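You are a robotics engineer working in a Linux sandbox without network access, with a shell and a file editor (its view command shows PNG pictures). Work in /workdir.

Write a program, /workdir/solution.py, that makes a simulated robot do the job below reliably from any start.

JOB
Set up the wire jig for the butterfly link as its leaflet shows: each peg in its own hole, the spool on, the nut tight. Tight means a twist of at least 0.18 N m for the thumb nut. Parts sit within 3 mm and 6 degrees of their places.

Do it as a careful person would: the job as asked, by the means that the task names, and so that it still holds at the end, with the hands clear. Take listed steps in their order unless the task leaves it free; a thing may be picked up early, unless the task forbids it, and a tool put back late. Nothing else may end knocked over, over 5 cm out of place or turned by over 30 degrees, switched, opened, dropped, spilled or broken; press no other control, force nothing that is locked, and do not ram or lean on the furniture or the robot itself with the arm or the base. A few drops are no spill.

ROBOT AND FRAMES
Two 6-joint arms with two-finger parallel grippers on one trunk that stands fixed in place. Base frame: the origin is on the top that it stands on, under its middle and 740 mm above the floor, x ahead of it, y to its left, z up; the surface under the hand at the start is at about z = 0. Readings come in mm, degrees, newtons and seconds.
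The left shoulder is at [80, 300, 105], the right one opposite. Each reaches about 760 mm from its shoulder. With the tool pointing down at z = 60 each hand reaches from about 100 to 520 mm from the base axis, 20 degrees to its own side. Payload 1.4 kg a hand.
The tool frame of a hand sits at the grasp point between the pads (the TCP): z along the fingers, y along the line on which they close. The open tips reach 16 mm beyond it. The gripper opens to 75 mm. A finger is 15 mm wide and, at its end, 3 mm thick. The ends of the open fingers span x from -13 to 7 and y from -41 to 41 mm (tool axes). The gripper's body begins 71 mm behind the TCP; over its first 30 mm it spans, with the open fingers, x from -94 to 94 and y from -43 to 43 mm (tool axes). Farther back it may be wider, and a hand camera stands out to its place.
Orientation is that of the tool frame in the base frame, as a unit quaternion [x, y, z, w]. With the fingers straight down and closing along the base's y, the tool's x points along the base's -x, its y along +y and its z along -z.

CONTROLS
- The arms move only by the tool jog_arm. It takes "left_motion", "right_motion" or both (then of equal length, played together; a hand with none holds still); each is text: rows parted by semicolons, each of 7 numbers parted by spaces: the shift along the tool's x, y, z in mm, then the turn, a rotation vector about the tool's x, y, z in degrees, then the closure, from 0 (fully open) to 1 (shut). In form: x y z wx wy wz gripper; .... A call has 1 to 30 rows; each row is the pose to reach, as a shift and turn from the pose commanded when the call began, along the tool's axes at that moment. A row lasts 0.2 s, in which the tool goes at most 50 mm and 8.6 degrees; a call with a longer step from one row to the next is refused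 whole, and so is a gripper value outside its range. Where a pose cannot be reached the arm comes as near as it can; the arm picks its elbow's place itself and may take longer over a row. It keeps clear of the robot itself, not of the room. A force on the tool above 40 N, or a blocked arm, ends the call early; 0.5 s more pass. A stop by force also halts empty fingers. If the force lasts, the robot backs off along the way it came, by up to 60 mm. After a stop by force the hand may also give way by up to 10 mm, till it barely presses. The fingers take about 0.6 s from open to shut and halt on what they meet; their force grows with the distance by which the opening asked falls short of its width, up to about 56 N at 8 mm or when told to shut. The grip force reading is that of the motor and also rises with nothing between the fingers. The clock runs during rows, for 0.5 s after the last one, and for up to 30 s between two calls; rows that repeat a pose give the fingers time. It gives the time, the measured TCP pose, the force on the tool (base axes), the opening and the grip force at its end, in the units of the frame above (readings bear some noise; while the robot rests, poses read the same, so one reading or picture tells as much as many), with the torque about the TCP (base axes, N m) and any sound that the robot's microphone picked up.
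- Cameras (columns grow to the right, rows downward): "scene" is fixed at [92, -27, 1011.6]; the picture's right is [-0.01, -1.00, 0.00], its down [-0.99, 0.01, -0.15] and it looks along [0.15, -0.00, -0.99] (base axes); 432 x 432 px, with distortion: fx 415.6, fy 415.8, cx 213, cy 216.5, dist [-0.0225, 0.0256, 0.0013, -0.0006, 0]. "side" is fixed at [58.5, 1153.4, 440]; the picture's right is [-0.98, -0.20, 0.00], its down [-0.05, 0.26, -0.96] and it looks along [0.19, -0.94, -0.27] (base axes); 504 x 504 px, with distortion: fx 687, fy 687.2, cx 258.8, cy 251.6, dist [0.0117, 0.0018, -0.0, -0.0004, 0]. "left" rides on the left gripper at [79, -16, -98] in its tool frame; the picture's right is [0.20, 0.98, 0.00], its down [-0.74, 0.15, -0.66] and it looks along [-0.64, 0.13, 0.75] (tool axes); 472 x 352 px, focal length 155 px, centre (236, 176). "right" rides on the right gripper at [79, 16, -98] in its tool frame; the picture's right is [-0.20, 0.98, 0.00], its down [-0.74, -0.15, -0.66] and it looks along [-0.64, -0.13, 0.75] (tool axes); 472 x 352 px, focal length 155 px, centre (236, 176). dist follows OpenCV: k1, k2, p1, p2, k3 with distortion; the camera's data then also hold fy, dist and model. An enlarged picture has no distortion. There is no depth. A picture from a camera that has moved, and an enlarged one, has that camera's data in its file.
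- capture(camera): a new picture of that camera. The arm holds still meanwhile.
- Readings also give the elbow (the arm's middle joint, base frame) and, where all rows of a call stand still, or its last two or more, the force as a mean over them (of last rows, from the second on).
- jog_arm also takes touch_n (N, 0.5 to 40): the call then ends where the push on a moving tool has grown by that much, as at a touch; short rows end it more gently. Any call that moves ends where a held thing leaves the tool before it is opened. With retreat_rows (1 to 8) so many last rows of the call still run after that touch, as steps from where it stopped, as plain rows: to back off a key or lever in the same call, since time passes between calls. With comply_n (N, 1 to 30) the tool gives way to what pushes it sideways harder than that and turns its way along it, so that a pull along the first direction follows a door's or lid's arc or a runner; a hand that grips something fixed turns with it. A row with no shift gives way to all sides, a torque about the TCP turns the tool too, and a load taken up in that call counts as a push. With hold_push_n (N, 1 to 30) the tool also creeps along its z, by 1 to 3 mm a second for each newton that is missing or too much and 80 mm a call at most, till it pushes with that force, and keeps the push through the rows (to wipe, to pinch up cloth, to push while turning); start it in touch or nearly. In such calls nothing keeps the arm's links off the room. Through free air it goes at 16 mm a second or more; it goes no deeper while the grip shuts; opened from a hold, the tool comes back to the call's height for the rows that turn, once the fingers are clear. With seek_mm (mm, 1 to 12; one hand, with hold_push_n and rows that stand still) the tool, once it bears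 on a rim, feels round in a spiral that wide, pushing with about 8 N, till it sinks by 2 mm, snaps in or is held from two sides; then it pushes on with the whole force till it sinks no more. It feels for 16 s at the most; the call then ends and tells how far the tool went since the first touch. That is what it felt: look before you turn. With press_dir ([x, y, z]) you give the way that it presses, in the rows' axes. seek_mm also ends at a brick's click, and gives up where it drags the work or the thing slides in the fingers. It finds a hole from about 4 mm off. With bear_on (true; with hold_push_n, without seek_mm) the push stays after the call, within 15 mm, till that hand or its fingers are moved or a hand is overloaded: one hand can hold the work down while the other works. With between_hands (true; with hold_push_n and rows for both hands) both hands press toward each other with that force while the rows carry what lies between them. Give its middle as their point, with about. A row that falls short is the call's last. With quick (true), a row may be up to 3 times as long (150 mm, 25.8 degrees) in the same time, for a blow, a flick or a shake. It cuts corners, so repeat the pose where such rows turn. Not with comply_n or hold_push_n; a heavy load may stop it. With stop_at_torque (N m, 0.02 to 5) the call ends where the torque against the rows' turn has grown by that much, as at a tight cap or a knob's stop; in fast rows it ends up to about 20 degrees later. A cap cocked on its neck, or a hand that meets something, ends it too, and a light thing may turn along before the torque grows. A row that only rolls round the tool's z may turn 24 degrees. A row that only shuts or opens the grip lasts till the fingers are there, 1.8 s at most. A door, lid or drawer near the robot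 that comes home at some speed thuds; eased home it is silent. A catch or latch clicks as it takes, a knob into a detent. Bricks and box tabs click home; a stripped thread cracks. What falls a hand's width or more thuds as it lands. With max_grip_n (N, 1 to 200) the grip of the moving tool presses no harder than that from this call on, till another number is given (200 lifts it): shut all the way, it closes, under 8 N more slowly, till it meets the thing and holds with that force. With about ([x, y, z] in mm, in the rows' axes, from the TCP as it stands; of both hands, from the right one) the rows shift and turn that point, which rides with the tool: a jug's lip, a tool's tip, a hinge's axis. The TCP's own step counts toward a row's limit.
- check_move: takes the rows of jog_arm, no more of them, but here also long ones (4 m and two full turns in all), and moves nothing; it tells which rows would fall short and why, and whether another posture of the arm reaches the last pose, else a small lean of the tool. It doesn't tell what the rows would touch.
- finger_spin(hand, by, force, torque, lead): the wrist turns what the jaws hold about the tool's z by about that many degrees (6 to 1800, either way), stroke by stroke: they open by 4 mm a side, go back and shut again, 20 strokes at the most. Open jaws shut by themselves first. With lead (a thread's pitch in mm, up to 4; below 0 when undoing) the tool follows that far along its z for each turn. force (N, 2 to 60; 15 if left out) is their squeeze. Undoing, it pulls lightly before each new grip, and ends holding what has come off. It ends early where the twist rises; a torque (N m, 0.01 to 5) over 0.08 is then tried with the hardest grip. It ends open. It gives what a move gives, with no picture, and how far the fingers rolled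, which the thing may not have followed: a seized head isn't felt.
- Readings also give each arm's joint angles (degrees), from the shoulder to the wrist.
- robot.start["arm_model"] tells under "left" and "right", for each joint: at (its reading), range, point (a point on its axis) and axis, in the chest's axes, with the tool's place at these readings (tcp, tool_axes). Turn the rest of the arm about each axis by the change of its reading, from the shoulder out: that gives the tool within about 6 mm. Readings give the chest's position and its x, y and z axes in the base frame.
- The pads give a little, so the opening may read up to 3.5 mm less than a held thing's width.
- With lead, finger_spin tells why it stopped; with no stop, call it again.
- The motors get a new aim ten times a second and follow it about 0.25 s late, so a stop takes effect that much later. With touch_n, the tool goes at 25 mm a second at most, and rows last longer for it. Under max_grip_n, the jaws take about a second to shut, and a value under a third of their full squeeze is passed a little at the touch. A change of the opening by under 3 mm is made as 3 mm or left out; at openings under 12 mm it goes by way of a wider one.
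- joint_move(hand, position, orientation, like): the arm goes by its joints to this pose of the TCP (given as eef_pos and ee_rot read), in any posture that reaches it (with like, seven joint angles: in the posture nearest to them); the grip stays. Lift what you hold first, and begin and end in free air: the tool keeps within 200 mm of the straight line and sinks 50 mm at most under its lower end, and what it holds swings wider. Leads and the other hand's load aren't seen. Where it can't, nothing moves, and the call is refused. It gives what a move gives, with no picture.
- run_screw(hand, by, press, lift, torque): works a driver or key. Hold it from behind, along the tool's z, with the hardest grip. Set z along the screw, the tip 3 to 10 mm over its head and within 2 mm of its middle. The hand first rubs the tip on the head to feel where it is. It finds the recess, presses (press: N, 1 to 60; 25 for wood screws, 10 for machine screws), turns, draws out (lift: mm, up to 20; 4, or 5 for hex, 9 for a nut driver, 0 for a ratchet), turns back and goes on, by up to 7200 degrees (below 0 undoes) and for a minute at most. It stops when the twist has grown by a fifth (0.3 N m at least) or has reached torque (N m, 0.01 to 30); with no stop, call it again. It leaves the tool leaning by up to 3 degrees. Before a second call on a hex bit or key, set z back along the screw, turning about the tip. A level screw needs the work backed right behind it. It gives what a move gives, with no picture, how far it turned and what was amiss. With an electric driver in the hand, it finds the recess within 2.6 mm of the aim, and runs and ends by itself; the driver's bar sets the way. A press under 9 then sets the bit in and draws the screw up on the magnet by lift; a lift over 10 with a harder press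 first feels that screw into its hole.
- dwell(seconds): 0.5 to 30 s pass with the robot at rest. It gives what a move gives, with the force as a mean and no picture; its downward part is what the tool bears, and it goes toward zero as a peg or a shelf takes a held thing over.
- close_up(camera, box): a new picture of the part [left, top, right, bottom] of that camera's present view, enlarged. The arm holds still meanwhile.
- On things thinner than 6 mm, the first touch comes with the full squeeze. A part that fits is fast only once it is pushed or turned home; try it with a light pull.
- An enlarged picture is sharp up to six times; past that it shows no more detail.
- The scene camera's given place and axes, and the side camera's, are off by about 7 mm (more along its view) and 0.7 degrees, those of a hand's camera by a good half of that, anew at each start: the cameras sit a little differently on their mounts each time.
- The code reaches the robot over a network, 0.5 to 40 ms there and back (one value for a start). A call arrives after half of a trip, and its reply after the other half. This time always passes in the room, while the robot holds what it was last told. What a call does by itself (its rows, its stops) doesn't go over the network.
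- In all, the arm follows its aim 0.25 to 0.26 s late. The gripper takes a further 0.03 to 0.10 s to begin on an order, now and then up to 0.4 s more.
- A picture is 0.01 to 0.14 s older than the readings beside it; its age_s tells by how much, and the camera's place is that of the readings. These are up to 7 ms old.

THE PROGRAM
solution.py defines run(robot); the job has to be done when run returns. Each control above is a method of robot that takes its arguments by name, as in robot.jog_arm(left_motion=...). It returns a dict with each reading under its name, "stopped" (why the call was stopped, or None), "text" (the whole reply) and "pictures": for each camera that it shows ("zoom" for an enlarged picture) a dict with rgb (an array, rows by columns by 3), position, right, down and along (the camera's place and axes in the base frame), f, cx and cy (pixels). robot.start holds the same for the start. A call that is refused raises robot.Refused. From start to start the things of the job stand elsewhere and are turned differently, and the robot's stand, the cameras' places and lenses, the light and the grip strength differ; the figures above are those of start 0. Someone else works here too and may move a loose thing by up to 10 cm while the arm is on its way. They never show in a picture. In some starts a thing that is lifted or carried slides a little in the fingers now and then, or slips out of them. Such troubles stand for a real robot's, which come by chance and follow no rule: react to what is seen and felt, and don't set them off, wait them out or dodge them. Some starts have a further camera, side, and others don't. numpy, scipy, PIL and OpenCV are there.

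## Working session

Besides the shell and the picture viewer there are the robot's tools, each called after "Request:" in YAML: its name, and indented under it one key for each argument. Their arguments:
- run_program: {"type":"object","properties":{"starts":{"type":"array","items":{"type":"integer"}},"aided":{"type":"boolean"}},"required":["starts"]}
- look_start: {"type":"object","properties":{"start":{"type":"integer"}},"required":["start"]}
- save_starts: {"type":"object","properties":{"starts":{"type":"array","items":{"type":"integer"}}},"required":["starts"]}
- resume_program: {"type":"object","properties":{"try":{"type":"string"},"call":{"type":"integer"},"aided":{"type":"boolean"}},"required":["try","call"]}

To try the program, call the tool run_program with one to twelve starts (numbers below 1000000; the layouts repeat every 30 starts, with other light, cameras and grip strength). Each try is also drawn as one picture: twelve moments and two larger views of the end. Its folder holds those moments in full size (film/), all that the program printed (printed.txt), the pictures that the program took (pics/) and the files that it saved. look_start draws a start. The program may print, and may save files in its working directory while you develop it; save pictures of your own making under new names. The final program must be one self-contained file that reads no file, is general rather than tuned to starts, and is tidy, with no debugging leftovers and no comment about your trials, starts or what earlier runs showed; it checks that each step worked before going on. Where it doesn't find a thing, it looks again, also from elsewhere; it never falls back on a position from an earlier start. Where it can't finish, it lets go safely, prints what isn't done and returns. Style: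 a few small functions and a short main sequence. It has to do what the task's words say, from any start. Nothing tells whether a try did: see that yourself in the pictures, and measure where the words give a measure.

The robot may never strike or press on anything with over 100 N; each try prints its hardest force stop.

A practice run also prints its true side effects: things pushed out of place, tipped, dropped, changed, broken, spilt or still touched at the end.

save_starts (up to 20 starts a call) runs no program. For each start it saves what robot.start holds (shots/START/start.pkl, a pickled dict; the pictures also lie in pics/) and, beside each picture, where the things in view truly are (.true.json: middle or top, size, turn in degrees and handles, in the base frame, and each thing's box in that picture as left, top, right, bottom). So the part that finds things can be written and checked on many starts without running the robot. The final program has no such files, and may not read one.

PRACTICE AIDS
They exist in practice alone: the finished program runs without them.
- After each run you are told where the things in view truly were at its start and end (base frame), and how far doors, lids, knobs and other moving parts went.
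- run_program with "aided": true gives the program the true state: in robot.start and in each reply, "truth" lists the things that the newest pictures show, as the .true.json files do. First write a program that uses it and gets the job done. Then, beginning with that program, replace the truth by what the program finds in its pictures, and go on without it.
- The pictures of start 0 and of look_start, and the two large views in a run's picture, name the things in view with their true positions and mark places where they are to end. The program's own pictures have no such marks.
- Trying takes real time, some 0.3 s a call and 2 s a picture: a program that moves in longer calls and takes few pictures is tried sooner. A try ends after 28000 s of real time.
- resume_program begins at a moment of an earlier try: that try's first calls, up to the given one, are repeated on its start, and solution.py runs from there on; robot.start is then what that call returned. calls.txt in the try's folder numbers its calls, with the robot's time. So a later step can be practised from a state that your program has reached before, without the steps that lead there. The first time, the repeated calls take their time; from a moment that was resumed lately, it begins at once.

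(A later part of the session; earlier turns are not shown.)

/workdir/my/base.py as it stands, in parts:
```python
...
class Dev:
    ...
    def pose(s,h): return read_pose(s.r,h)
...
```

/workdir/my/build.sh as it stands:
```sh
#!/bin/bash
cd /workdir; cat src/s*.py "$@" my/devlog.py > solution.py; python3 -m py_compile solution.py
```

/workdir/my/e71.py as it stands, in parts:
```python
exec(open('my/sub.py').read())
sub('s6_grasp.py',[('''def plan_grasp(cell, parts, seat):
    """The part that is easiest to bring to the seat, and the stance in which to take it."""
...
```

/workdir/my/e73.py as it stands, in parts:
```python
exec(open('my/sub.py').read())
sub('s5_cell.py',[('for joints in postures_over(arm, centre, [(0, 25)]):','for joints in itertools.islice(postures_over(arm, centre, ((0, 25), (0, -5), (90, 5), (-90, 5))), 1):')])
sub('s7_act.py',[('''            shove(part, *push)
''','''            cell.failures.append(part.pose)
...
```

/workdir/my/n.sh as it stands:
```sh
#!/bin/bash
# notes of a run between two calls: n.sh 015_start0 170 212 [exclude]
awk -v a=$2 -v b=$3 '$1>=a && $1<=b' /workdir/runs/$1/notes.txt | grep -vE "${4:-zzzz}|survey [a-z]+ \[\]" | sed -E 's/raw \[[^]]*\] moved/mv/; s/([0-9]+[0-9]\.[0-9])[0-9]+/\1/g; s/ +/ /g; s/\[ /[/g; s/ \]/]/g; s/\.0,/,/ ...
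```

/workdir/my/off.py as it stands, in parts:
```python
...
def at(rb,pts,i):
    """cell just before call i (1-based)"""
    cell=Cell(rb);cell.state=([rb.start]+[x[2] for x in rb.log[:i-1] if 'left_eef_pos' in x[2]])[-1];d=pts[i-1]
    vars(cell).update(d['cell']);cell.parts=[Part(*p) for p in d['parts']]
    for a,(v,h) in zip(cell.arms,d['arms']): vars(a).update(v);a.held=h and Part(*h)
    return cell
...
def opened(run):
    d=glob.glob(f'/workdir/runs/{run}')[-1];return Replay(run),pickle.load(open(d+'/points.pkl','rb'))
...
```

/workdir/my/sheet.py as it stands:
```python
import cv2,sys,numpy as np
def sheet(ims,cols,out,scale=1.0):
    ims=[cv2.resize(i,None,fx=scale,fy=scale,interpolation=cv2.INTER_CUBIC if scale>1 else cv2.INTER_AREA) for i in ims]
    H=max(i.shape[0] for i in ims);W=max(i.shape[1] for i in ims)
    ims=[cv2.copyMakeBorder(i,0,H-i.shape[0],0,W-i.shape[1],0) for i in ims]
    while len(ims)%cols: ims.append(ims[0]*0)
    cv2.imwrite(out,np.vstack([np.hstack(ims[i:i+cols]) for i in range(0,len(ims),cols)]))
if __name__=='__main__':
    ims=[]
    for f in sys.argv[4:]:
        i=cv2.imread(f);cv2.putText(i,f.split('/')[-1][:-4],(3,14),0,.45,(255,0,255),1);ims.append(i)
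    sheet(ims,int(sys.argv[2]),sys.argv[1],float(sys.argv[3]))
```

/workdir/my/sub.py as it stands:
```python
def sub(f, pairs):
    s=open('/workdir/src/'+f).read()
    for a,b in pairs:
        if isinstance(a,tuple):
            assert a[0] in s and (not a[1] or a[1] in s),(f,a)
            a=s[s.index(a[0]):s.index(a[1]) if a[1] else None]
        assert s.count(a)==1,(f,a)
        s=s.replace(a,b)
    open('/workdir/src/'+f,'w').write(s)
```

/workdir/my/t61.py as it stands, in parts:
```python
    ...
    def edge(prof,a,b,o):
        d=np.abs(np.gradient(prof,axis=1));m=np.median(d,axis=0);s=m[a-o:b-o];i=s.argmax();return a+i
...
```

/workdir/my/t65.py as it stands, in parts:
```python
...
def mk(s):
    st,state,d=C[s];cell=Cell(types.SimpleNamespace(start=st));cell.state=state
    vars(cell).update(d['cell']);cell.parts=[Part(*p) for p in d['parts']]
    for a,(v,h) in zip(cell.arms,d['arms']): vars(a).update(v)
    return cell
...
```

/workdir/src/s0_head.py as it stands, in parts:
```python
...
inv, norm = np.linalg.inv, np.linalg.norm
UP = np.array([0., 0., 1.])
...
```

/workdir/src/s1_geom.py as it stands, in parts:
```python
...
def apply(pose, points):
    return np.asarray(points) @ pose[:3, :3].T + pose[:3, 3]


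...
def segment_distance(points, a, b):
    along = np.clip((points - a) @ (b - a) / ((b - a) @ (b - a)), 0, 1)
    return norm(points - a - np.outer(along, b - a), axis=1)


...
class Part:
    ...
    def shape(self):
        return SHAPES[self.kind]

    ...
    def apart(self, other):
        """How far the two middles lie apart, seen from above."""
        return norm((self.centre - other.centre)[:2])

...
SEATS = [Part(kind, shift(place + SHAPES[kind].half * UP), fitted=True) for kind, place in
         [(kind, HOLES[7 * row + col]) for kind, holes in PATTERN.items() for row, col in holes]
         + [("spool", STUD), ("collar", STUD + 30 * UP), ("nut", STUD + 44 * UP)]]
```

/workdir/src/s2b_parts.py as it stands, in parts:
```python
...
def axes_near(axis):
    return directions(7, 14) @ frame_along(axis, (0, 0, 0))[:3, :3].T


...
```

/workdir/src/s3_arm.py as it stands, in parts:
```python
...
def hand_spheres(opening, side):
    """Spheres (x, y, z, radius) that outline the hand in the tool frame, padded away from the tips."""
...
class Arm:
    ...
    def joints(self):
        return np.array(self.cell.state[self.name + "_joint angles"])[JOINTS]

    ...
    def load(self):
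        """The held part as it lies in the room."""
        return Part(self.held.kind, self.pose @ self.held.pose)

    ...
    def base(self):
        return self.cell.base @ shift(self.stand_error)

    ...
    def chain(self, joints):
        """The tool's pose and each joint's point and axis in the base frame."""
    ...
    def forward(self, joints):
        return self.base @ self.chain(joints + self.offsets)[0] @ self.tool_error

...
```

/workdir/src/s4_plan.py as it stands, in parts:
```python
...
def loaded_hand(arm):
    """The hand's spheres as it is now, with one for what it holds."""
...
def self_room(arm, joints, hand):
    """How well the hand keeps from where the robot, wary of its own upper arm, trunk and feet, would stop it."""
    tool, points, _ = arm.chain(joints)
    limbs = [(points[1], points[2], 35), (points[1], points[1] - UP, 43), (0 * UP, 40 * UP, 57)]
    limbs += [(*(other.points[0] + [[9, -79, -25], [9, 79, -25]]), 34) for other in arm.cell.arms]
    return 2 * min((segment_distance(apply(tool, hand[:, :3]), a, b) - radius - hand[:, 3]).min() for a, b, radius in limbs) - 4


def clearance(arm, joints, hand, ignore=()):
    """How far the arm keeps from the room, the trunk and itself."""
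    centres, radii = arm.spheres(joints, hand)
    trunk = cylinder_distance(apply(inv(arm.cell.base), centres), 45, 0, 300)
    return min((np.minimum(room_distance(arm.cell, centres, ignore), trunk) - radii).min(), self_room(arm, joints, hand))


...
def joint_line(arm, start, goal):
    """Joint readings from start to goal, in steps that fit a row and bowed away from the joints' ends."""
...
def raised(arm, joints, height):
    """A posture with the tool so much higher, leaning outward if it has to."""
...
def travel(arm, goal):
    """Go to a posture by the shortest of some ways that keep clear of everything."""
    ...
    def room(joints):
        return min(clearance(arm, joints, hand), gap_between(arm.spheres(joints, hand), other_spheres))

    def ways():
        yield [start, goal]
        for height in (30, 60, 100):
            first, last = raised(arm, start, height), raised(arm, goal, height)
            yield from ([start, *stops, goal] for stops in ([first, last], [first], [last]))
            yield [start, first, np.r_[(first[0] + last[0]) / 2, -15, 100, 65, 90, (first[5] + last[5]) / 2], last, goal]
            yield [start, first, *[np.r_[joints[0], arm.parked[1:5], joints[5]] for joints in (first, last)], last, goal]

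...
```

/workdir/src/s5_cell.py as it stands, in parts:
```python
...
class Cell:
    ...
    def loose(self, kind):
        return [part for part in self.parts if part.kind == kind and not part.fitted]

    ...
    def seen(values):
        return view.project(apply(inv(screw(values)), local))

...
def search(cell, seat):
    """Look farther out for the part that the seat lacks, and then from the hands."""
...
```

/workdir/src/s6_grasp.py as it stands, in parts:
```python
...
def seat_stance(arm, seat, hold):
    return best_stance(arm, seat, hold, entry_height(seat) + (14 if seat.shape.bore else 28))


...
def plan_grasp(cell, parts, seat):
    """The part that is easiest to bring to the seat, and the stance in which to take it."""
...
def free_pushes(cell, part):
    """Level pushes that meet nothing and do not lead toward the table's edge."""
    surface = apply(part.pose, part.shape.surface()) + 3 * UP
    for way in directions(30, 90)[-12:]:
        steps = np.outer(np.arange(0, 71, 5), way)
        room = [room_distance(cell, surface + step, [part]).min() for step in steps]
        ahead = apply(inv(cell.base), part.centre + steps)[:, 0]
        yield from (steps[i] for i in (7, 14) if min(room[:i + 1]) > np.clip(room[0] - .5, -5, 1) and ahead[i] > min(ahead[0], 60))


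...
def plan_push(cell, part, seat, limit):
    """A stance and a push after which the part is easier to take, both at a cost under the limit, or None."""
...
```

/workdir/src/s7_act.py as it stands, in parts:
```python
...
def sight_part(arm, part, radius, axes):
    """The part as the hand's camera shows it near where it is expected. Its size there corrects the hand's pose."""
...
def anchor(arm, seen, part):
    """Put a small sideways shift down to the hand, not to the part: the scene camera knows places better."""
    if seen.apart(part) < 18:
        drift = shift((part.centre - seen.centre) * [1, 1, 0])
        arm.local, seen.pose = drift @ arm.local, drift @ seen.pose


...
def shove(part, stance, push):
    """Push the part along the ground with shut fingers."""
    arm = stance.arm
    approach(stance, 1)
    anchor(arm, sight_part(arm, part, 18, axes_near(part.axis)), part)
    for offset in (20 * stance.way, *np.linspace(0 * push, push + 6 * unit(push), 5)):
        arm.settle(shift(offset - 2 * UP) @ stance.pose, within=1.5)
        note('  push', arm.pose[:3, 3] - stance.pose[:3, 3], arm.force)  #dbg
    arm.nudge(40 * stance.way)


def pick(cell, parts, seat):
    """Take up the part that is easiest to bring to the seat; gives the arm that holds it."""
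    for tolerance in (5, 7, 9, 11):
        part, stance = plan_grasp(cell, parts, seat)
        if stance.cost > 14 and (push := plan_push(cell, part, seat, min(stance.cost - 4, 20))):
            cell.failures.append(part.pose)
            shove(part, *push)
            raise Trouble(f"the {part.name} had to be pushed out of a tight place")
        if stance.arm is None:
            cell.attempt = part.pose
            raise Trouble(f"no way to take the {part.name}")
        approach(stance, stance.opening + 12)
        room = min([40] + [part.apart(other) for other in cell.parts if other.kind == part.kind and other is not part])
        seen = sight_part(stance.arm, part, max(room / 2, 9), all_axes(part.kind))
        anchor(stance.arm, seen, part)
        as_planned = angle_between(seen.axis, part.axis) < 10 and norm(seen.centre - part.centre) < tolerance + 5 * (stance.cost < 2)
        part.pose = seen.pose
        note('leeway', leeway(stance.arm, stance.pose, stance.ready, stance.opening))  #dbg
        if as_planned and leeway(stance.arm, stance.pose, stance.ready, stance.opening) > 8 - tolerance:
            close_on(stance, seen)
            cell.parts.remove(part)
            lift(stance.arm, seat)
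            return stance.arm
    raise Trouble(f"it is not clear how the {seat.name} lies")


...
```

```bash
cd /workdir && cat > my/t110.py <<'EOF'
__name__='x'
exec(open('/workdir/my/t65.py').read())
import re,collections
cell=mk(5);arm=cell.arms[0];hand=hand_spheres(30.,1)
T0,J0,Q0,ty0,old0,n0=pickle.load(open('/workdir/my/pole.pkl','rb'))
S=[(q,t) for q,t in zip(Q0,ty0)];n1=len(S)
for Ts,qs,text in pickle.load(open('/workdir/runs/057_start4055/checks.pkl','rb')):
    m=re.search(r'short: row ([\d, ]+)\(row \d+: ([^;]*)',text);k=int(m[1].split(',')[0]) if m else 30
    if m and 'meet' not in m[2]: continue
    S.append(((qs[k]+qs[k-1])/2,0 if m else 1))
ty=np.array([s[1] for s in S]);Q=np.array([s[0] for s in S]);old=np.array([self_room(arm,q,hand) for q in Q])/2+2
T=np.array([arm.chain(q)[0] for q in Q])
pickle.dump((T,Q,ty,old),open('/workdir/my/pole2.pkl','wb'))
k=(ty==0)&(old>4);print(len(S)-n1,(ty[n1:]==0).sum(),k[n1:].sum())
P=np.array([apply(t,hand[:,:3]) for t in T])
def seg(M,v): return segment_distance(M.reshape(-1,3),np.array([v[0],0,v[1]]),np.array([v[2],0,v[4]])).reshape(len(M),-1)
def gapA(v):
    M=np.einsum('nij,kj->nki',T[:,:3,:3],np.linspace([v[5],0,v[6]],[v[7],0,v[8]],12))+T[:,None,:3,3];return seg(M,v).min(1)-v[3]
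def gapB(v): return (seg(P,v)-hand[:,3]).min(1)-v[3]+36
for gap,ex in ((gapA,[-43,-80,-43,-200]),(gapB,[])):
  for x0 in ([-30,100,-120,110,400],[-50,100,-50,110,300],[0,100,0,110,300]):
    r=least_squares(lambda v:np.r_[gap(v)[k],np.minimum(gap(v)[~k],0)],np.array(x0+ex,float),loss='soft_l1');g=gap(r.x)
    print(r.x.round(),round(r.cost),np.percentile(g[k],[2,10,50,90,98]),np.percentile(g[~k],[0,1,3,10]))
EOF
python3 my/t110.py
```

```text
520 297 259
[ -34.  101.  -96.  114.  406.  -45. -155.  -45. -155.] 1240 [-13.74  -2.72   0.8    3.22   4.67] [-34.41 -15.97  -7.97   4.6 ]
[-142.  451.  -55.  114.  226.  -45. -155.  -42. -160.] 932 [-14.51  -2.73   0.5    2.93   5.97] [-25.51 -12.77  -2.28  10.57]
[ -61.  243. -137.  115.  509.  -44. -169.   31.  158.] 1299 [-13.88  -4.08   0.59   4.47   8.28] [-29.46 -15.4   -3.19  11.39]
[ -37.  134. -471.   83.  699.] 4364 [-29.96 -12.96   3.21  15.78  24.79] [-52.09 -27.59 -17.43   0.35]
[ -37.  134. -263.   83.  429.] 4364 [-29.99 -12.98   3.2   15.78  24.82] [-51.99 -27.64 -17.48   0.34]
[ -37.  134. -933.   83. 1310.] 4364 [-30.04 -13.     3.18  15.76  24.86] [-51.87 -27.68 -17.54   0.29]
```

```bash
cd /workdir && cat > my/e74.py <<'EOF'
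exec(open('my/sub.py').read())
sub('s4_plan.py',[('''    return 2 * min((segment_distance(apply(tool, hand[:, :3]), a, b) - radius - hand[:, 3]).min() for a, b, radius in limbs) - 4
''','''    gaps = [(segment_distance(apply(tool, hand[:, :3]), a, b) - radius - hand[:, 3]).min() for a, b, radius in limbs]
    return 2 * min(*gaps, segment_distance(apply(tool, WRIST), *POLE)[0] - 116) - 4
''')])
sub('s3_arm.py',[('''PADS = ''','''WRIST, POLE = np.array([[-45., 0, -157]]), np.array([[-42., 0, 150], [-125, 0, 450]])
PADS = ''')])
sub('s7_act.py',[('''    if seen.apart(part) < 18:
''','''    folded = norm((part.centre - arm.foot)[:2]) < 140
    if seen.apart(part) < (26 if folded else 14):
'''),('min(stance.cost - 4, 20)','min(stance.cost - 4, 30)'),
('sight_part(arm, part, 18, axes_near(part.axis))','sight_part(arm, part, 25, axes_near(part.axis))')])
sub('s6_grasp.py',[('''    """Level pushes that meet nothing and do not lead toward the table's edge."""
    surface = apply(part.pose, part.shape.surface()) + 3 * UP
''','''    """Level pushes that meet nothing and lead neither toward the table's edge nor toward the robot."""
    surface = apply(part.pose, part.shape.surface()) + 3 * UP
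    stands = np.array([cell.base[:3, 3]] + [arm.foot for arm in cell.arms])
'''),('''        yield from (steps[i] for i in (7, 14) if min(room[:i + 1]) > np.clip(room[0] - .5, -5, 1) and ahead[i] > min(ahead[0], 60))
''','''        away = norm((part.centre + steps[:, None] - stands)[..., :2], axis=2).min(1)
        for end in (7, 14):
            outward = ahead[end] > min(ahead[0] - 8, 60) and away[end] > min(away[0] + 15, 130)
            if outward and min(room[:end + 1]) > np.clip(room[0] - .5, -5, 1):
                yield steps[end]
''')])
EOF
python3 my/e74.py; cat > my/t111.py <<'EOF'
__name__='x'
exec(open('/workdir/my/t65.py').read())
cell=mk(5);arm=cell.arms[0];hand=hand_spheres(30.,1)
T,Q,ty,old=pickle.load(open('/workdir/my/pole2.pkl','rb'))
new=np.array([self_room(arm,q,hand) for q in Q])/2+2
print('blocked',np.percentile(new[ty==0],[2,10,50,90,98,100]),'free',np.percentile(new[ty>0],[1,3,10,30]))
def note(*a): print(*a)
rb,pts=opened('053_start4055')
for i in (756,770):
    cell=at(rb,pts,i);plan_grasp(cell,cell.loose('nut'),SEATS[10])
print(list(free_pushes(cell,cell.loose('nut')[0])))
plan_push(cell,cell.loose('nut')[0],SEATS[10],20)
EOF
python3 my/t111.py; for r in 4053 4055; do grep -B4 -m1 "no clear way" runs/053_start$r/notes.txt | cut -c1-200; done
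```

```text
blocked [-18.91 -10.69  -0.42   2.72   4.6   13.86] free [-17.31 -11.51  -3.23   8.97]
plan nut [-242.62 -124.9     9.5 ] 0 left cost 4.634044420668417 2.495154117595988 hold [ 0.5  0.  12. ] [-0.  0. -1.] open 39.4 [ 115.81  -14.11  131.13   65.9    88.9  -102.66]
plan nut [-242.62 -124.9     4.5 ] 180 left cost 20.29833020868229 3.698330208682289 hold [-0.2  -0.   15.94] [-0.17  0.    0.98] open 39.4 [124.66 -15.14 134.56  62.26  98.92 -93.89]
[array([-30.31,  17.5 ,   0.  ]), array([-60.62,  35.  ,   0.  ])]
push option 11.735834861215508 [-30.31  17.5    0.  ] 4.66659977876497 left [-0.24  0.17  0.96] [137.44   5.43 122.87  68.86 122.21 -31.83]
548 sight collar [-127.96  -93.01   13.32] raw 13.31 moved [-0.25  0.01  0.05] tilt 38.21 turned 0.24 score 2.23
551 sight collar [-127.78  -93.27   13.05] raw 12.92 moved [ 0.18 -0.27 -0.27] tilt 38.27 turned 0.07 score 2.20
551 closing [ 0.2  -0.18  0.37] [ 0.51  0.01 -0.86]
553 held [ 0.91  0.04 16.09] raw [ 1.24 -0.03 15.62] moved [-0.65  0.04 -0.19] axis [ 0.51  0.01 -0.86] turned 0.10 score 1.70 open 28.60
554 TROUBLE no clear way for the left arm
2215 survey nut [([-210.0, -119.0, 10.0], 0, 0.95)]
2222 jig 23 [ 1.34 -0.8   1.2   0.36  0.42  0.39]
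2223 SEATED nut [  0.15   0.05 -14.36] 0.63 1.23
2223 plan nut [-210.27 -118.59    9.5 ] 0 right cost 65.52 32.52 hold [ 5.06  0.   16.7 ] [ 0.32 -0.04 -0.95] open 36.00 [86.3  42.14 65.73 83.28 75.83 48.84]
2224 TROUBLE no clear way for the right arm
```

```bash
cd /workdir; cat > my/t112.py <<'EOF'
exec(open('/workdir/my/off.py').read())
rb,pts=opened('053_start4053')
cell=at(rb,pts,555);cell.failures=[];arm=cell.arms[0];seat=SEATS[9]
st=seat_stance(arm,seat,arm.held);print(arm.joints,st.ready,st.cost,arm.pose[:3,3],arm.forward(st.ready)[:3,3])
hand=loaded_hand(arm)
def show(stops):
    path=[j for a,b in zip(stops,stops[1:]) for j in joint_line(arm,a,b)]
    print([(round(clearance(arm,j,hand)),round(self_room(arm,j,hand))) for j in [stops[0]]+path])
s,g=arm.joints,st.ready
show([s,g])
for h in (30,60,100):
    f,l=raised(arm,s,h),raised(arm,g,h);print(f,l);show([s,f,l,g])
arm.follow=lambda p:print('ok',len(p))
try: travel(arm,g)
except Trouble as t: print(t)
EOF
python3 my/t112.py | sed 's/, /,/g'
```

```text
[ 62.8   7.6 111.3  60.9  97.1  78.3] [ 73.2   16.23  98.17  65.75 119.19 -91.47] 7.295259966321339 [-124.64  -93.34   55.27] [-72.75  -8.92 113.91]
[(9,118),(2,108),(-1,103),(1,103),(6,109),(15,120),(17,135),(19,154),(21,175),(23,199),(25,202),(28,189),(31,182),(34,180),(34,184),(34,193),(30,207),(25,225),(21,219),(18,214),(16,211),(15,209),(12,209),(6,210),(2,208),(1,205),(3,203)]
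[ 62.68   4.18 108.09  67.51  97.1   78.18] [ 73.71  13.46  94.78  72.19 119.2  -90.89]
[(9,118),(4,163),(-1,156),(-3,153),(0,154),(7,161),(17,171),(28,186),(41,203),(51,224),(53,203),(54,185),(54,172),(53,164),(53,162),(53,167),(53,177),(52,191),(50,210),(48,230),(47,227),(43,224),(39,221),(36,218),(34,215),(32,212),(32,209),(33,206),(3,203)]
[ 62.55   1.5  104.04  74.22  97.09  78.05] [ 74.24  11.39  90.5   78.87 119.21 -90.27]
[(9,118),(5,164),(0,213),(-3,208),(-4,206),(0,207),(6,211),(14,217),(24,227),(35,239),(47,238),(54,218),(54,201),(54,187),(54,177),(54,171),(54,170),(54,174),(54,182),(54,194),(54,209),(53,227),(53,239),(53,236),(53,233),(53,229),(53,226),(53,222),(53,218),(52,215),(50,211),(33,208),(3,203)]
[62.37 -0.89 97.34 83.28 97.09 77.87] [ 76.69   1.48  95.54  73.81 123.82 -87.94]
[(9,118),(7,157),(4,199),(3,232),(-4,249),(-5,253),(-4,258),(1,263),(8,269),(17,273),(27,278),(38,264),(50,243),(55,223),(55,206),(55,192),(55,182),(55,175),(55,174),(55,177),(55,185),(55,197),(55,213),(55,227),(55,222),(55,217),(52,212),(49,207),(46,202),(44,198),(41,193),(39,188),(36,192),(38,197),(3,203)]
no clear way for the left arm
```

```bash
cd /workdir && cat > my/e75.py <<'EOF'
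exec(open('my/sub.py').read())
sub('s4_plan.py',[('''            yield [start, first, *[np.r_[joints[0], arm.parked''','''            yield from ([start, first, np.r_[a[:5], b[5]], last, goal] for a, b in ((last, first), (first, last)))
            yield [start, first, *[np.r_[joints[0], arm.parked''')])
EOF
python3 my/e75.py; python3 my/t112.py | tail -1; cat > my/t113.py <<'EOF'
exec(open('/workdir/my/off.py').read())
rb,pts=opened('053_start4055')
cell=at(rb,pts,2225);arm=cell.arms[1];hand=loaded_hand(arm);o=cell.arms[0]
g=np.array([86.3,42.14,65.73,83.28,75.83,48.84]);s=arm.joints;print(s,o.joints,arm.opening)
f,l=raised(arm,s,60),raised(arm,g,60);print(f,l)
stops=[s,f,l,g];path=[j for a,b in zip(stops,stops[1:]) for j in joint_line(arm,a,b)]
print([(round(clearance(arm,j,hand)),round(self_room(arm,j,hand))) for j in path[-12:]])
arm.follow=lambda p:print('ok',len(p))
try: travel(arm,g)
except Trouble as t: print(t)
EOF
python3 my/t113.py; my/build.sh
```

```text
no clear way for the left arm
[68.2 25.  74.9 78.2 89.   1.6] [-53.9 -35.2 108.3  78.8  90.8   1.6] 47.6
[68.12 10.97 78.78 76.36 88.88  1.53] [84.98 25.78 75.95 78.05 73.69 47.18]
[(43, 231), (37, 221), (13, 197), (-10, 175), (-32, 148), (-51, 109), (-58, 72), (-42, 43), (-29, 33), (-16, 27), (-6, 15), (-5, -5)]
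no clear way for the right arm
```

Request:
run_program:
  starts: [4055,4054,4024,4085,4115]

```text
start 4055: the program ran to its end; ended at 1336 s after 910 calls; force stops 0; side effects: none; picture: runs/058_start4055/film.png
truly, at the start (base frame, mm): small blue peg middle [176.0, -178.0, 15.0], turned -115.0 degrees; small blue peg middle [195.0, -206.0, 15.0], turned -140.0 degrees; small blue peg middle [291.0, 122.0, 25.0], turned -23.0 degrees; small blue peg middle [239.0, -318.0, 7.0], turned -52.0 degrees; medium red peg middle [310.0, 164.0, 25.0], turned 101.0 degrees; medium red peg middle [443.0, -230.0, 15.0], turned 35.0 degrees; large yellow peg middle [345.0, -342.0, 15.0], turned 5.0 degrees; large yellow peg middle [414.0, 11.0, 25.0], turned -141.0 degrees; copper wire spool middle [170.0, 174.0, 25.0], turned -20.0 degrees; brake collar middle [147.0, 82.0, 15.0], turned -146.0 degrees; thumb nut middle [-10.0, 87.0, 7.0], turned 14.0 degrees; short beige ring cone middle [294.0, 509.0, 28.0], turned -55.0 degrees; tall beige ring cone middle [293.0, 563.0, 40.0], turned -55.0 degrees; tall brown ring cone middle [356.0, 472.0, 40.0], turned -55.0 degrees; short brown ring cone middle [357.0, 418.0, 28.0], turned -55.0 degrees; teal t-shirt middle [579.0, -469.0, 36.0], its own corners (two of the hem, then the upper outer ends) [[628.0, -531.0, 5.0], [580.0, -476.0, 5.0], [632.0, -372.0, 5.0], [547.0, -557.0, 5.0]], the middle of its top edge [551.0, -386.0, 9.0], 20% lying open
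truly, at the end (base frame, mm): small blue peg middle [248.0, -68.0, 32.0], turned -101.0 degrees; small blue peg middle [278.0, -48.0, 32.0], turned -110.0 degrees; small blue peg middle [203.0, -34.0, 32.0], turned -69.0 degrees; small blue peg middle [264.0, -123.0, 32.0], turned -27.0 degrees; medium red peg middle [208.0, -73.0, 32.0], turned 56.0 degrees; medium red peg middle [228.0, -103.0, 32.0], turned -143.0 degrees; large yellow peg middle [243.0, -29.0, 32.0], turned 80.0 degrees; large yellow peg middle [284.0, -88.0, 32.0], turned -172.0 degrees; copper wire spool middle [189.0, 19.0, 43.0], turned 48.0 degrees; brake collar middle [189.0, 18.0, 62.0], turned -147.0 degrees; thumb nut middle [189.0, 18.0, 74.0], turned -174.0 degrees; short beige ring cone middle [294.0, 509.0, 28.0], turned -55.0 degrees; tall beige ring cone middle [293.0, 563.0, 40.0], turned -55.0 degrees; tall brown ring cone middle [356.0, 472.0, 40.0], turned -55.0 degrees; short brown ring cone middle [357.0, 418.0, 28.0], turned -55.0 degrees; wire jig middle [230.0, -41.0, 46.0], turned -56.0 degrees

start 4054: the program ran to its end; ended at 1067 s after 782 calls; force stops 0; side effects: none; picture: runs/058_start4054/film.png
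truly, at the start (base frame, mm): small blue peg middle [248.0, -244.0, 15.0], turned 172.0 degrees; small blue peg middle [256.0, -166.0, 25.0], turned 123.0 degrees; small blue peg middle [366.0, -14.0, 25.0], turned 24.0 degrees; small blue peg middle [126.0, -71.0, 15.0], turned -1.0 degrees; medium red peg middle [404.0, -44.0, 25.0], turned 51.0 degrees; medium red peg middle [509.0, -86.0, 25.0], turned 17.0 degrees; large yellow peg middle [293.0, -282.0, 15.0], turned 107.0 degrees; large yellow peg middle [260.0, 148.0, 25.0], turned -121.0 degrees; copper wire spool middle [228.0, 221.0, 25.0], turned -16.0 degrees; brake collar middle [140.0, 244.0, 13.0], turned 153.0 degrees; thumb nut middle [65.0, 112.0, 17.0], turned -27.0 degrees; short brown ring cone middle [309.0, 451.0, 28.0], turned -50.0 degrees; wire jig leaflet middle [485.0, 171.0, 133.0], turned -50.0 degrees; tall brown ring cone middle [303.0, 505.0, 40.0], turned -50.0 degrees; teal t-shirt middle [612.0, -412.0, 36.0], its own corners (two of the hem, then the upper outer ends) [[666.0, -470.0, 5.0], [614.0, -419.0, 5.0], [656.0, -311.0, 5.0], [588.0, -503.0, 5.0]], the middle of its top edge [576.0, -333.0, 9.0], 20% lying open; white basket middle [621.0, -408.0, 43.0], turned 40.0 degrees
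truly, at the end (base frame, mm): small blue peg middle [246.0, -44.0, 32.0], turned -141.0 degrees; small blue peg middle [198.0, -14.0, 32.0], turned 131.0 degrees; small blue peg middle [267.0, -97.0, 32.0], turned 23.0 degrees; small blue peg middle [273.0, -21.0, 32.0], turned -15.0 degrees; medium red peg middle [206.0, -53.0, 32.0], turned 141.0 degrees; medium red peg middle [230.0, -81.0, 32.0], turned -59.0 degrees; large yellow peg middle [283.0, -60.0, 32.0], turned 165.0 degrees; large yellow peg middle [237.0, -5.0, 32.0], turned -131.0 degrees; copper wire spool middle [179.0, 36.0, 43.0], turned 44.0 degrees; brake collar middle [179.0, 37.0, 62.0], turned -105.0 degrees; thumb nut middle [179.0, 37.0, 74.0], turned 56.0 degrees; short beige ring cone middle [238.0, 535.0, 28.0], turned -50.0 degrees; short brown ring cone middle [309.0, 451.0, 28.0], turned -50.0 degrees; tall brown ring cone middle [303.0, 505.0, 40.0], turned -50.0 degrees; wire jig leaflet middle [485.0, 171.0, 133.0], turned -50.0 degrees

start 4024: the program ran to its end; ended at 1074 s after 763 calls; force stops 0; side effects: none; picture: runs/058_start4024/film.png
truly, at the start (base frame, mm): small blue peg middle [248.0, -244.0, 15.0], turned 172.0 degrees; small blue peg middle [256.0, -166.0, 25.0], turned 123.0 degrees; small blue peg middle [366.0, -14.0, 25.0], turned 24.0 degrees; small blue peg middle [126.0, -71.0, 15.0], turned -1.0 degrees; medium red peg middle [404.0, -44.0, 25.0], turned 51.0 degrees; medium red peg middle [509.0, -86.0, 25.0], turned 17.0 degrees; large yellow peg middle [293.0, -282.0, 15.0], turned 107.0 degrees; large yellow peg middle [260.0, 148.0, 25.0], turned -121.0 degrees; copper wire spool middle [228.0, 221.0, 25.0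], turned -16.0 degrees; brake collar middle [140.0, 244.0, 13.0], turned 153.0 degrees; thumb nut middle [65.0, 112.0, 17.0], turned -27.0 degrees; short brown ring cone middle [309.0, 451.0, 28.0], turned -50.0 degrees; wire jig leaflet middle [485.0, 171.0, 133.0], turned -50.0 degrees; tall brown ring cone middle [303.0, 505.0, 40.0], turned -50.0 degrees; teal t-shirt middle [612.0, -412.0, 36.0], its own corners (two of the hem, then the upper outer ends) [[666.0, -470.0, 5.0], [614.0, -419.0, 5.0], [656.0, -311.0, 5.0], [588.0, -503.0, 5.0]], the middle of its top edge [576.0, -333.0, 9.0], 20% lying open; white basket middle [621.0, -408.0, 43.0], turned 40.0 degrees
truly, at the end (base frame, mm): small blue peg middle [246.0, -44.0, 32.0], turned -137.0 degrees; small blue peg middle [198.0, -15.0, 32.0], turned 143.0 degrees; small blue peg middle [267.0, -97.0, 32.0], turned 24.0 degrees; small blue peg middle [274.0, -22.0, 32.0], turned -14.0 degrees; medium red peg middle [207.0, -53.0, 32.0], turned 140.0 degrees; medium red peg middle [230.0, -81.0, 32.0], turned -59.0 degrees; large yellow peg middle [283.0, -60.0, 32.0], turned 122.0 degrees; large yellow peg middle [237.0, -5.0, 32.0], turned -136.0 degrees; copper wire spool middle [179.0, 36.0, 43.0], turned 58.0 degrees; brake collar middle [179.0, 37.0, 62.0], turned -136.0 degrees; thumb nut middle [179.0, 37.0, 74.0], turned 56.0 degrees; short beige ring cone middle [238.0, 535.0, 28.0], turned -50.0 degrees; short brown ring cone middle [309.0, 451.0, 28.0], turned -50.0 degrees; tall brown ring cone middle [303.0, 505.0, 40.0], turned -50.0 degrees; wire jig leaflet middle [485.0, 171.0, 133.0], turned -50.0 degrees

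start 4085: the program ran to its end; ended at 1979 s after 1280 calls; force stops 0; side effects: none; picture: runs/058_start4085/film.png
truly, at the start (base frame, mm): small blue peg middle [176.0, -178.0, 15.0], turned -115.0 degrees; small blue peg middle [195.0, -206.0, 15.0], turned -140.0 degrees; small blue peg middle [291.0, 122.0, 25.0], turned -23.0 degrees; small blue peg middle [239.0, -318.0, 7.0], turned -52.0 degrees; medium red peg middle [310.0, 164.0, 25.0], turned 101.0 degrees; medium red peg middle [443.0, -230.0, 15.0], turned 35.0 degrees; large yellow peg middle [345.0, -342.0, 15.0], turned 5.0 degrees; large yellow peg middle [414.0, 11.0, 25.0], turned -141.0 degrees; copper wire spool middle [170.0, 174.0, 25.0], turned -20.0 degrees; brake collar middle [147.0, 82.0, 15.0], turned -146.0 degrees; thumb nut middle [-10.0, 87.0, 7.0], turned 14.0 degrees; short beige ring cone middle [294.0, 509.0, 28.0], turned -55.0 degrees; tall beige ring cone middle [293.0, 563.0, 40.0], turned -55.0 degrees; tall brown ring cone middle [356.0, 472.0, 40.0], turned -55.0 degrees; short brown ring cone middle [357.0, 418.0, 28.0], turned -55.0 degrees; teal t-shirt middle [579.0, -469.0, 36.0], its own corners (two of the hem, then the upper outer ends) [[628.0, -531.0, 5.0], [580.0, -476.0, 5.0], [632.0, -372.0, 5.0], [547.0, -557.0, 5.0]], the middle of its top edge [551.0, -386.0, 9.0], 20% lying open
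truly, at the end (base frame, mm): small blue peg middle [248.0, -68.0, 32.0], turned -99.0 degrees; small blue peg middle [278.0, -48.0, 32.0], turned -110.0 degrees; small blue peg middle [264.0, -123.0, 32.0], turned 19.0 degrees; small blue peg middle [203.0, -34.0, 32.0], turned -34.0 degrees; medium red peg middle [209.0, -74.0, 32.0], turned 54.0 degrees; medium red peg middle [229.0, -103.0, 32.0], turned 6.0 degrees; large yellow peg middle [243.0, -28.0, 32.0], turned 64.0 degrees; large yellow peg middle [284.0, -88.0, 32.0], turned -131.0 degrees; copper wire spool middle [189.0, 19.0, 43.0], turned 48.0 degrees; brake collar middle [189.0, 19.0, 62.0], turned -178.0 degrees; thumb nut middle [189.0, 18.0, 74.0], turned -146.0 degrees; short beige ring cone middle [294.0, 509.0, 28.0], turned -55.0 degrees; tall beige ring cone middle [293.0, 563.0, 40.0], turned -55.0 degrees; tall brown ring cone middle [356.0, 472.0, 40.0], turned -55.0 degrees; short brown ring cone middle [357.0, 418.0, 28.0], turned -55.0 degrees; wire jig middle [230.0, -42.0, 46.0], turned -56.0 degrees
Trying again: stopped in row 5 (left hand): the held thing left the tool; the commanded pose is now the measured one.
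Trying again: stopped in row 5 (right hand): the held thing left the tool; the commanded pose is now the measured one.
Trying again: stopped in row 4 (left hand): the held thing left the tool; the commanded pose is now the measured one.
Trying again: the red peg had to be pushed out of a tight place.

start 4115: the program ran to its end; ended at 2861 s after 2368 calls; force stops 0; side effects: none; picture: runs/058_start4115/film.png
truly, at the start (base frame, mm): small blue peg middle [176.0, -178.0, 15.0], turned -115.0 degrees; small blue peg middle [195.0, -206.0, 15.0], turned -140.0 degrees; small blue peg middle [291.0, 122.0, 25.0], turned -23.0 degrees; small blue peg middle [239.0, -318.0, 7.0], turned -52.0 degrees; medium red peg middle [310.0, 164.0, 25.0], turned 101.0 degrees; medium red peg middle [443.0, -230.0, 15.0], turned 35.0 degrees; large yellow peg middle [345.0, -342.0, 15.0], turned 5.0 degrees; large yellow peg middle [414.0, 11.0, 25.0], turned -141.0 degrees; copper wire spool middle [170.0, 174.0, 25.0], turned -20.0 degrees; brake collar middle [147.0, 82.0, 15.0], turned -146.0 degrees; thumb nut middle [-10.0, 87.0, 7.0], turned 14.0 degrees; short beige ring cone middle [294.0, 509.0, 28.0], turned -55.0 degrees; tall beige ring cone middle [293.0, 563.0, 40.0], turned -55.0 degrees; tall brown ring cone middle [356.0, 472.0, 40.0], turned -55.0 degrees; short brown ring cone middle [357.0, 418.0, 28.0], turned -55.0 degrees; teal t-shirt middle [579.0, -469.0, 36.0], its own corners (two of the hem, then the upper outer ends) [[628.0, -531.0, 5.0], [580.0, -476.0, 5.0], [632.0, -372.0, 5.0], [547.0, -557.0, 5.0]], the middle of its top edge [551.0, -386.0, 9.0], 20% lying open
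truly, at the end (base frame, mm): small blue peg middle [248.0, -69.0, 32.0], turned -91.0 degrees; small blue peg middle [278.0, -49.0, 32.0], turned -109.0 degrees; small blue peg middle [203.0, -34.0, 32.0], turned -63.0 degrees; small blue peg middle [264.0, -123.0, 32.0], turned -27.0 degrees; medium red peg middle [209.0, -74.0, 32.0], turned 56.0 degrees; medium red peg middle [420.0, -255.0, 10.0], turned -36.0 degrees; large yellow peg middle [243.0, -29.0, 32.0], turned 81.0 degrees; large yellow peg middle [284.0, -88.0, 32.0], turned -172.0 degrees; copper wire spool middle [170.0, 174.0, 25.0], turned -20.0 degrees; brake collar middle [147.0, 82.0, 15.0], turned -146.0 degrees; thumb nut middle [-10.0, 87.0, 7.0], turned 14.0 degrees; short beige ring cone middle [294.0, 509.0, 28.0], turned -55.0 degrees; tall beige ring cone middle [293.0, 563.0, 40.0], turned -55.0 degrees; tall brown ring cone middle [356.0, 472.0, 40.0], turned -55.0 degrees; short brown ring cone middle [357.0, 418.0, 28.0], turned -55.0 degrees; wire jig middle [230.0, -42.0, 46.0], turned -55.0 degrees
Trying again: the right hand did not get there.
Trying again: the red peg is not where it was.
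Trying again: the red peg is not in the fingers.
Trying again: stopped in row 6 (right hand): the held thing left the tool; the commanded pose is now the measured one.
Trying again: the red peg is not where it was.
Trying again: no red peg is to be seen.
Trying again: the red peg is not where it was.
Trying again: no red peg is to be seen.
Trying again: the red peg is not where it was.
Trying again: no red peg is to be seen.
Trying again: the red peg is not where it was.
Trying again: the red peg is not where it was.
Trying again: no red peg is to be seen.
Trying again: the red peg is not where it was.
Trying again: the red peg is not where it was.
Trying again: no red peg is to be seen.
Trying again: the red peg is not where it was.
Trying again: the red peg is not where it was.
Trying again: no red peg is to be seen.
Trying again: the red peg is not where it was.
Stopped: the red peg could not be fitted.
Not fitted: red peg, spool, collar, nut
```

```bash
cd /workdir; n=$(grep "plan red" runs/058_start4115/notes.txt | sed -n 2p | cut -d' ' -f1); my/n.sh 058_start4115 $n $((n+330)) "down|jig |still|SEATED|survey (nut|collar|spool|yellow)|leeway" | cut -c1-150 | head -48
```

```text
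501 plan red [282.2 72.7 12.] 150 right cost 18.9 6.06 hold [-4.6 -0 24.0] [-0.5 -0 0.87] open 19.0 [-1.05 19.9 93.9 54.8 77.4 49.1]
510 sight red [274.1 69.0 20.] raw 15.0 moved [-8.07 -3.77 8.] tilt 0.12 turned 149.7 score 1.31
510 plan red [282.2 72.7 20.] 0 right cost 2.55 0.86 hold [0.5 0 12.] [0.17 -0 -0.98] open 32.8 [-0.42 32.2 76.8 72.2 79.5 68.2]
513 sight red [271.8 64.3 18.5] raw 16.0 moved [-10.3 -8.43 -1.5] tilt 0.22 turned 0.31 score 1.67
517 sight red [284.6 75.0 19.0] raw 19.8 moved [2.45 2.29 0.51] tilt 0.11 turned 0.12 score 1.45
521 TOUCH [2.12 1.5 -6.08] [4.08 1.24 12.7] -0.30
522 TROUBLE the right hand did not get there
539 survey red [([264,63,45.0],0,0.96),([-247,-125,20.0],0,0.29)]
564 survey red [([264,63,45.0],0,0.97)]
571 plan red [263.7 62.6 45.] 0 right cost 1.57 0.39 hold [0.5 0 12.] [-0 0 -1.] open 32.8 [16.5 28.6 74.3 74.5 89.0 -49.5]
576 sight red [278.7 59.0 42.7] raw 42.7 moved [15.0 -3.58 -2.25] tilt 29.3 turned 29.3 score 1.22
576 plan red [278.7 59.0 42.7] 29 right cost 1.42 0.24 hold [0.5 -0 12.] [-0 -0 -1.] open 32.8 [4.95 7.55 104.5 41.0 72.2 -34.8]
579 sight red [276.6 46.2 41.5] raw 41.5 moved [-2.02 -12.8 -1.22] tilt 53.2 turned 23.8 score 1.14
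579 plan red [278.7 59.0 41.5] 53 right cost 1.95 0.26 hold [0.5 0 12.] [0.17 0 -0.98] open 32.8 [0.52 -0.71 119.1 23.5 62.7 -34.]
582 sight red [275.8 45.6 34.7] raw 34.7 moved [-2.85 -13.3 -6.78] tilt 62.2 turned 9.10 score 1.09
585 sight red [277.7 56.4 25.3] raw 21.6 moved [-0.96 -2.58 -9.4] tilt 45.4 turned 18.4 score 0.43
585 TROUBLE the red peg is not where it was
602 survey red [([264,63,45.0],0,0.95),([-242,-124,20.0],0,0.32)]
627 survey red [([279,72,18.0],30,0.88)]
634 plan red [279.4 71.6 18.] 30 right cost 13.1 6.91 hold [0.5 0 12.] [0.5 -0 -0.87] open 32.8 [-1.09 20.9 93.9 54.1 77.3 49.4]
638 sight red [280.0 69.2 18.5] raw 12.1 moved [0.53 -2.43 0.5] tilt 27.8 turned 1.93 score 1.36
642 sight red [278.0 70.2 17.6] raw 14.2 moved [-1.39 -1.35 -0.89] tilt 30.9 turned 5.22 score 1.40
648 sight red [278.2 70.5 17.7] raw 9.13 moved [0.18 0.25 0.16] tilt 32.8 turned 16.2 score 1.34
656 sight red [279.4 68.0 18.6] raw 21.3 moved [1.15 -2.47 0.89] tilt 40.4 turned 16.1 score 1.16
663 sight red [284.5 70.0 23.5] raw 22.1 moved [5.09 1.94 4.84] tilt 54.7 turned 14.3 score 1.02
666 closing [-0.01 -0.34 -0.86] [0.51 -0.01 -0.86]
667 TROUBLE the red peg is not in the fingers
668 lay [25 110 30.] [0 0 1.] 0.70
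669 TROUBLE stopped in row 6 (right hand): the held thing left the tool; the commanded pose is now the measured one
683 survey red [([270,35,34.0],90,0.73),([-242,-124,20.0],0,0.34)]
707 survey red [([270,35,34.0],90,0.68)]
714 plan red [270.0 35.1 33.5] 90 right cost 14.8 4.26 hold [18.9 0 16.7] [0.97 -0 0.26] open 19.0 [-10.6 16.5 99.5 69.0 68.8 113.6]
719 sight red [283.7 41.1 10.] raw 18.7 moved [13.6 6 -23.5] tilt 89.9 turned 0.59 score 0.75
719 TROUBLE the red peg is not where it was
734 survey red [([270,35,34.0],90,0.72),([-242,-124,20.0],0,0.32)]
757 survey red [([270,35,34.0],90,0.67)]
```

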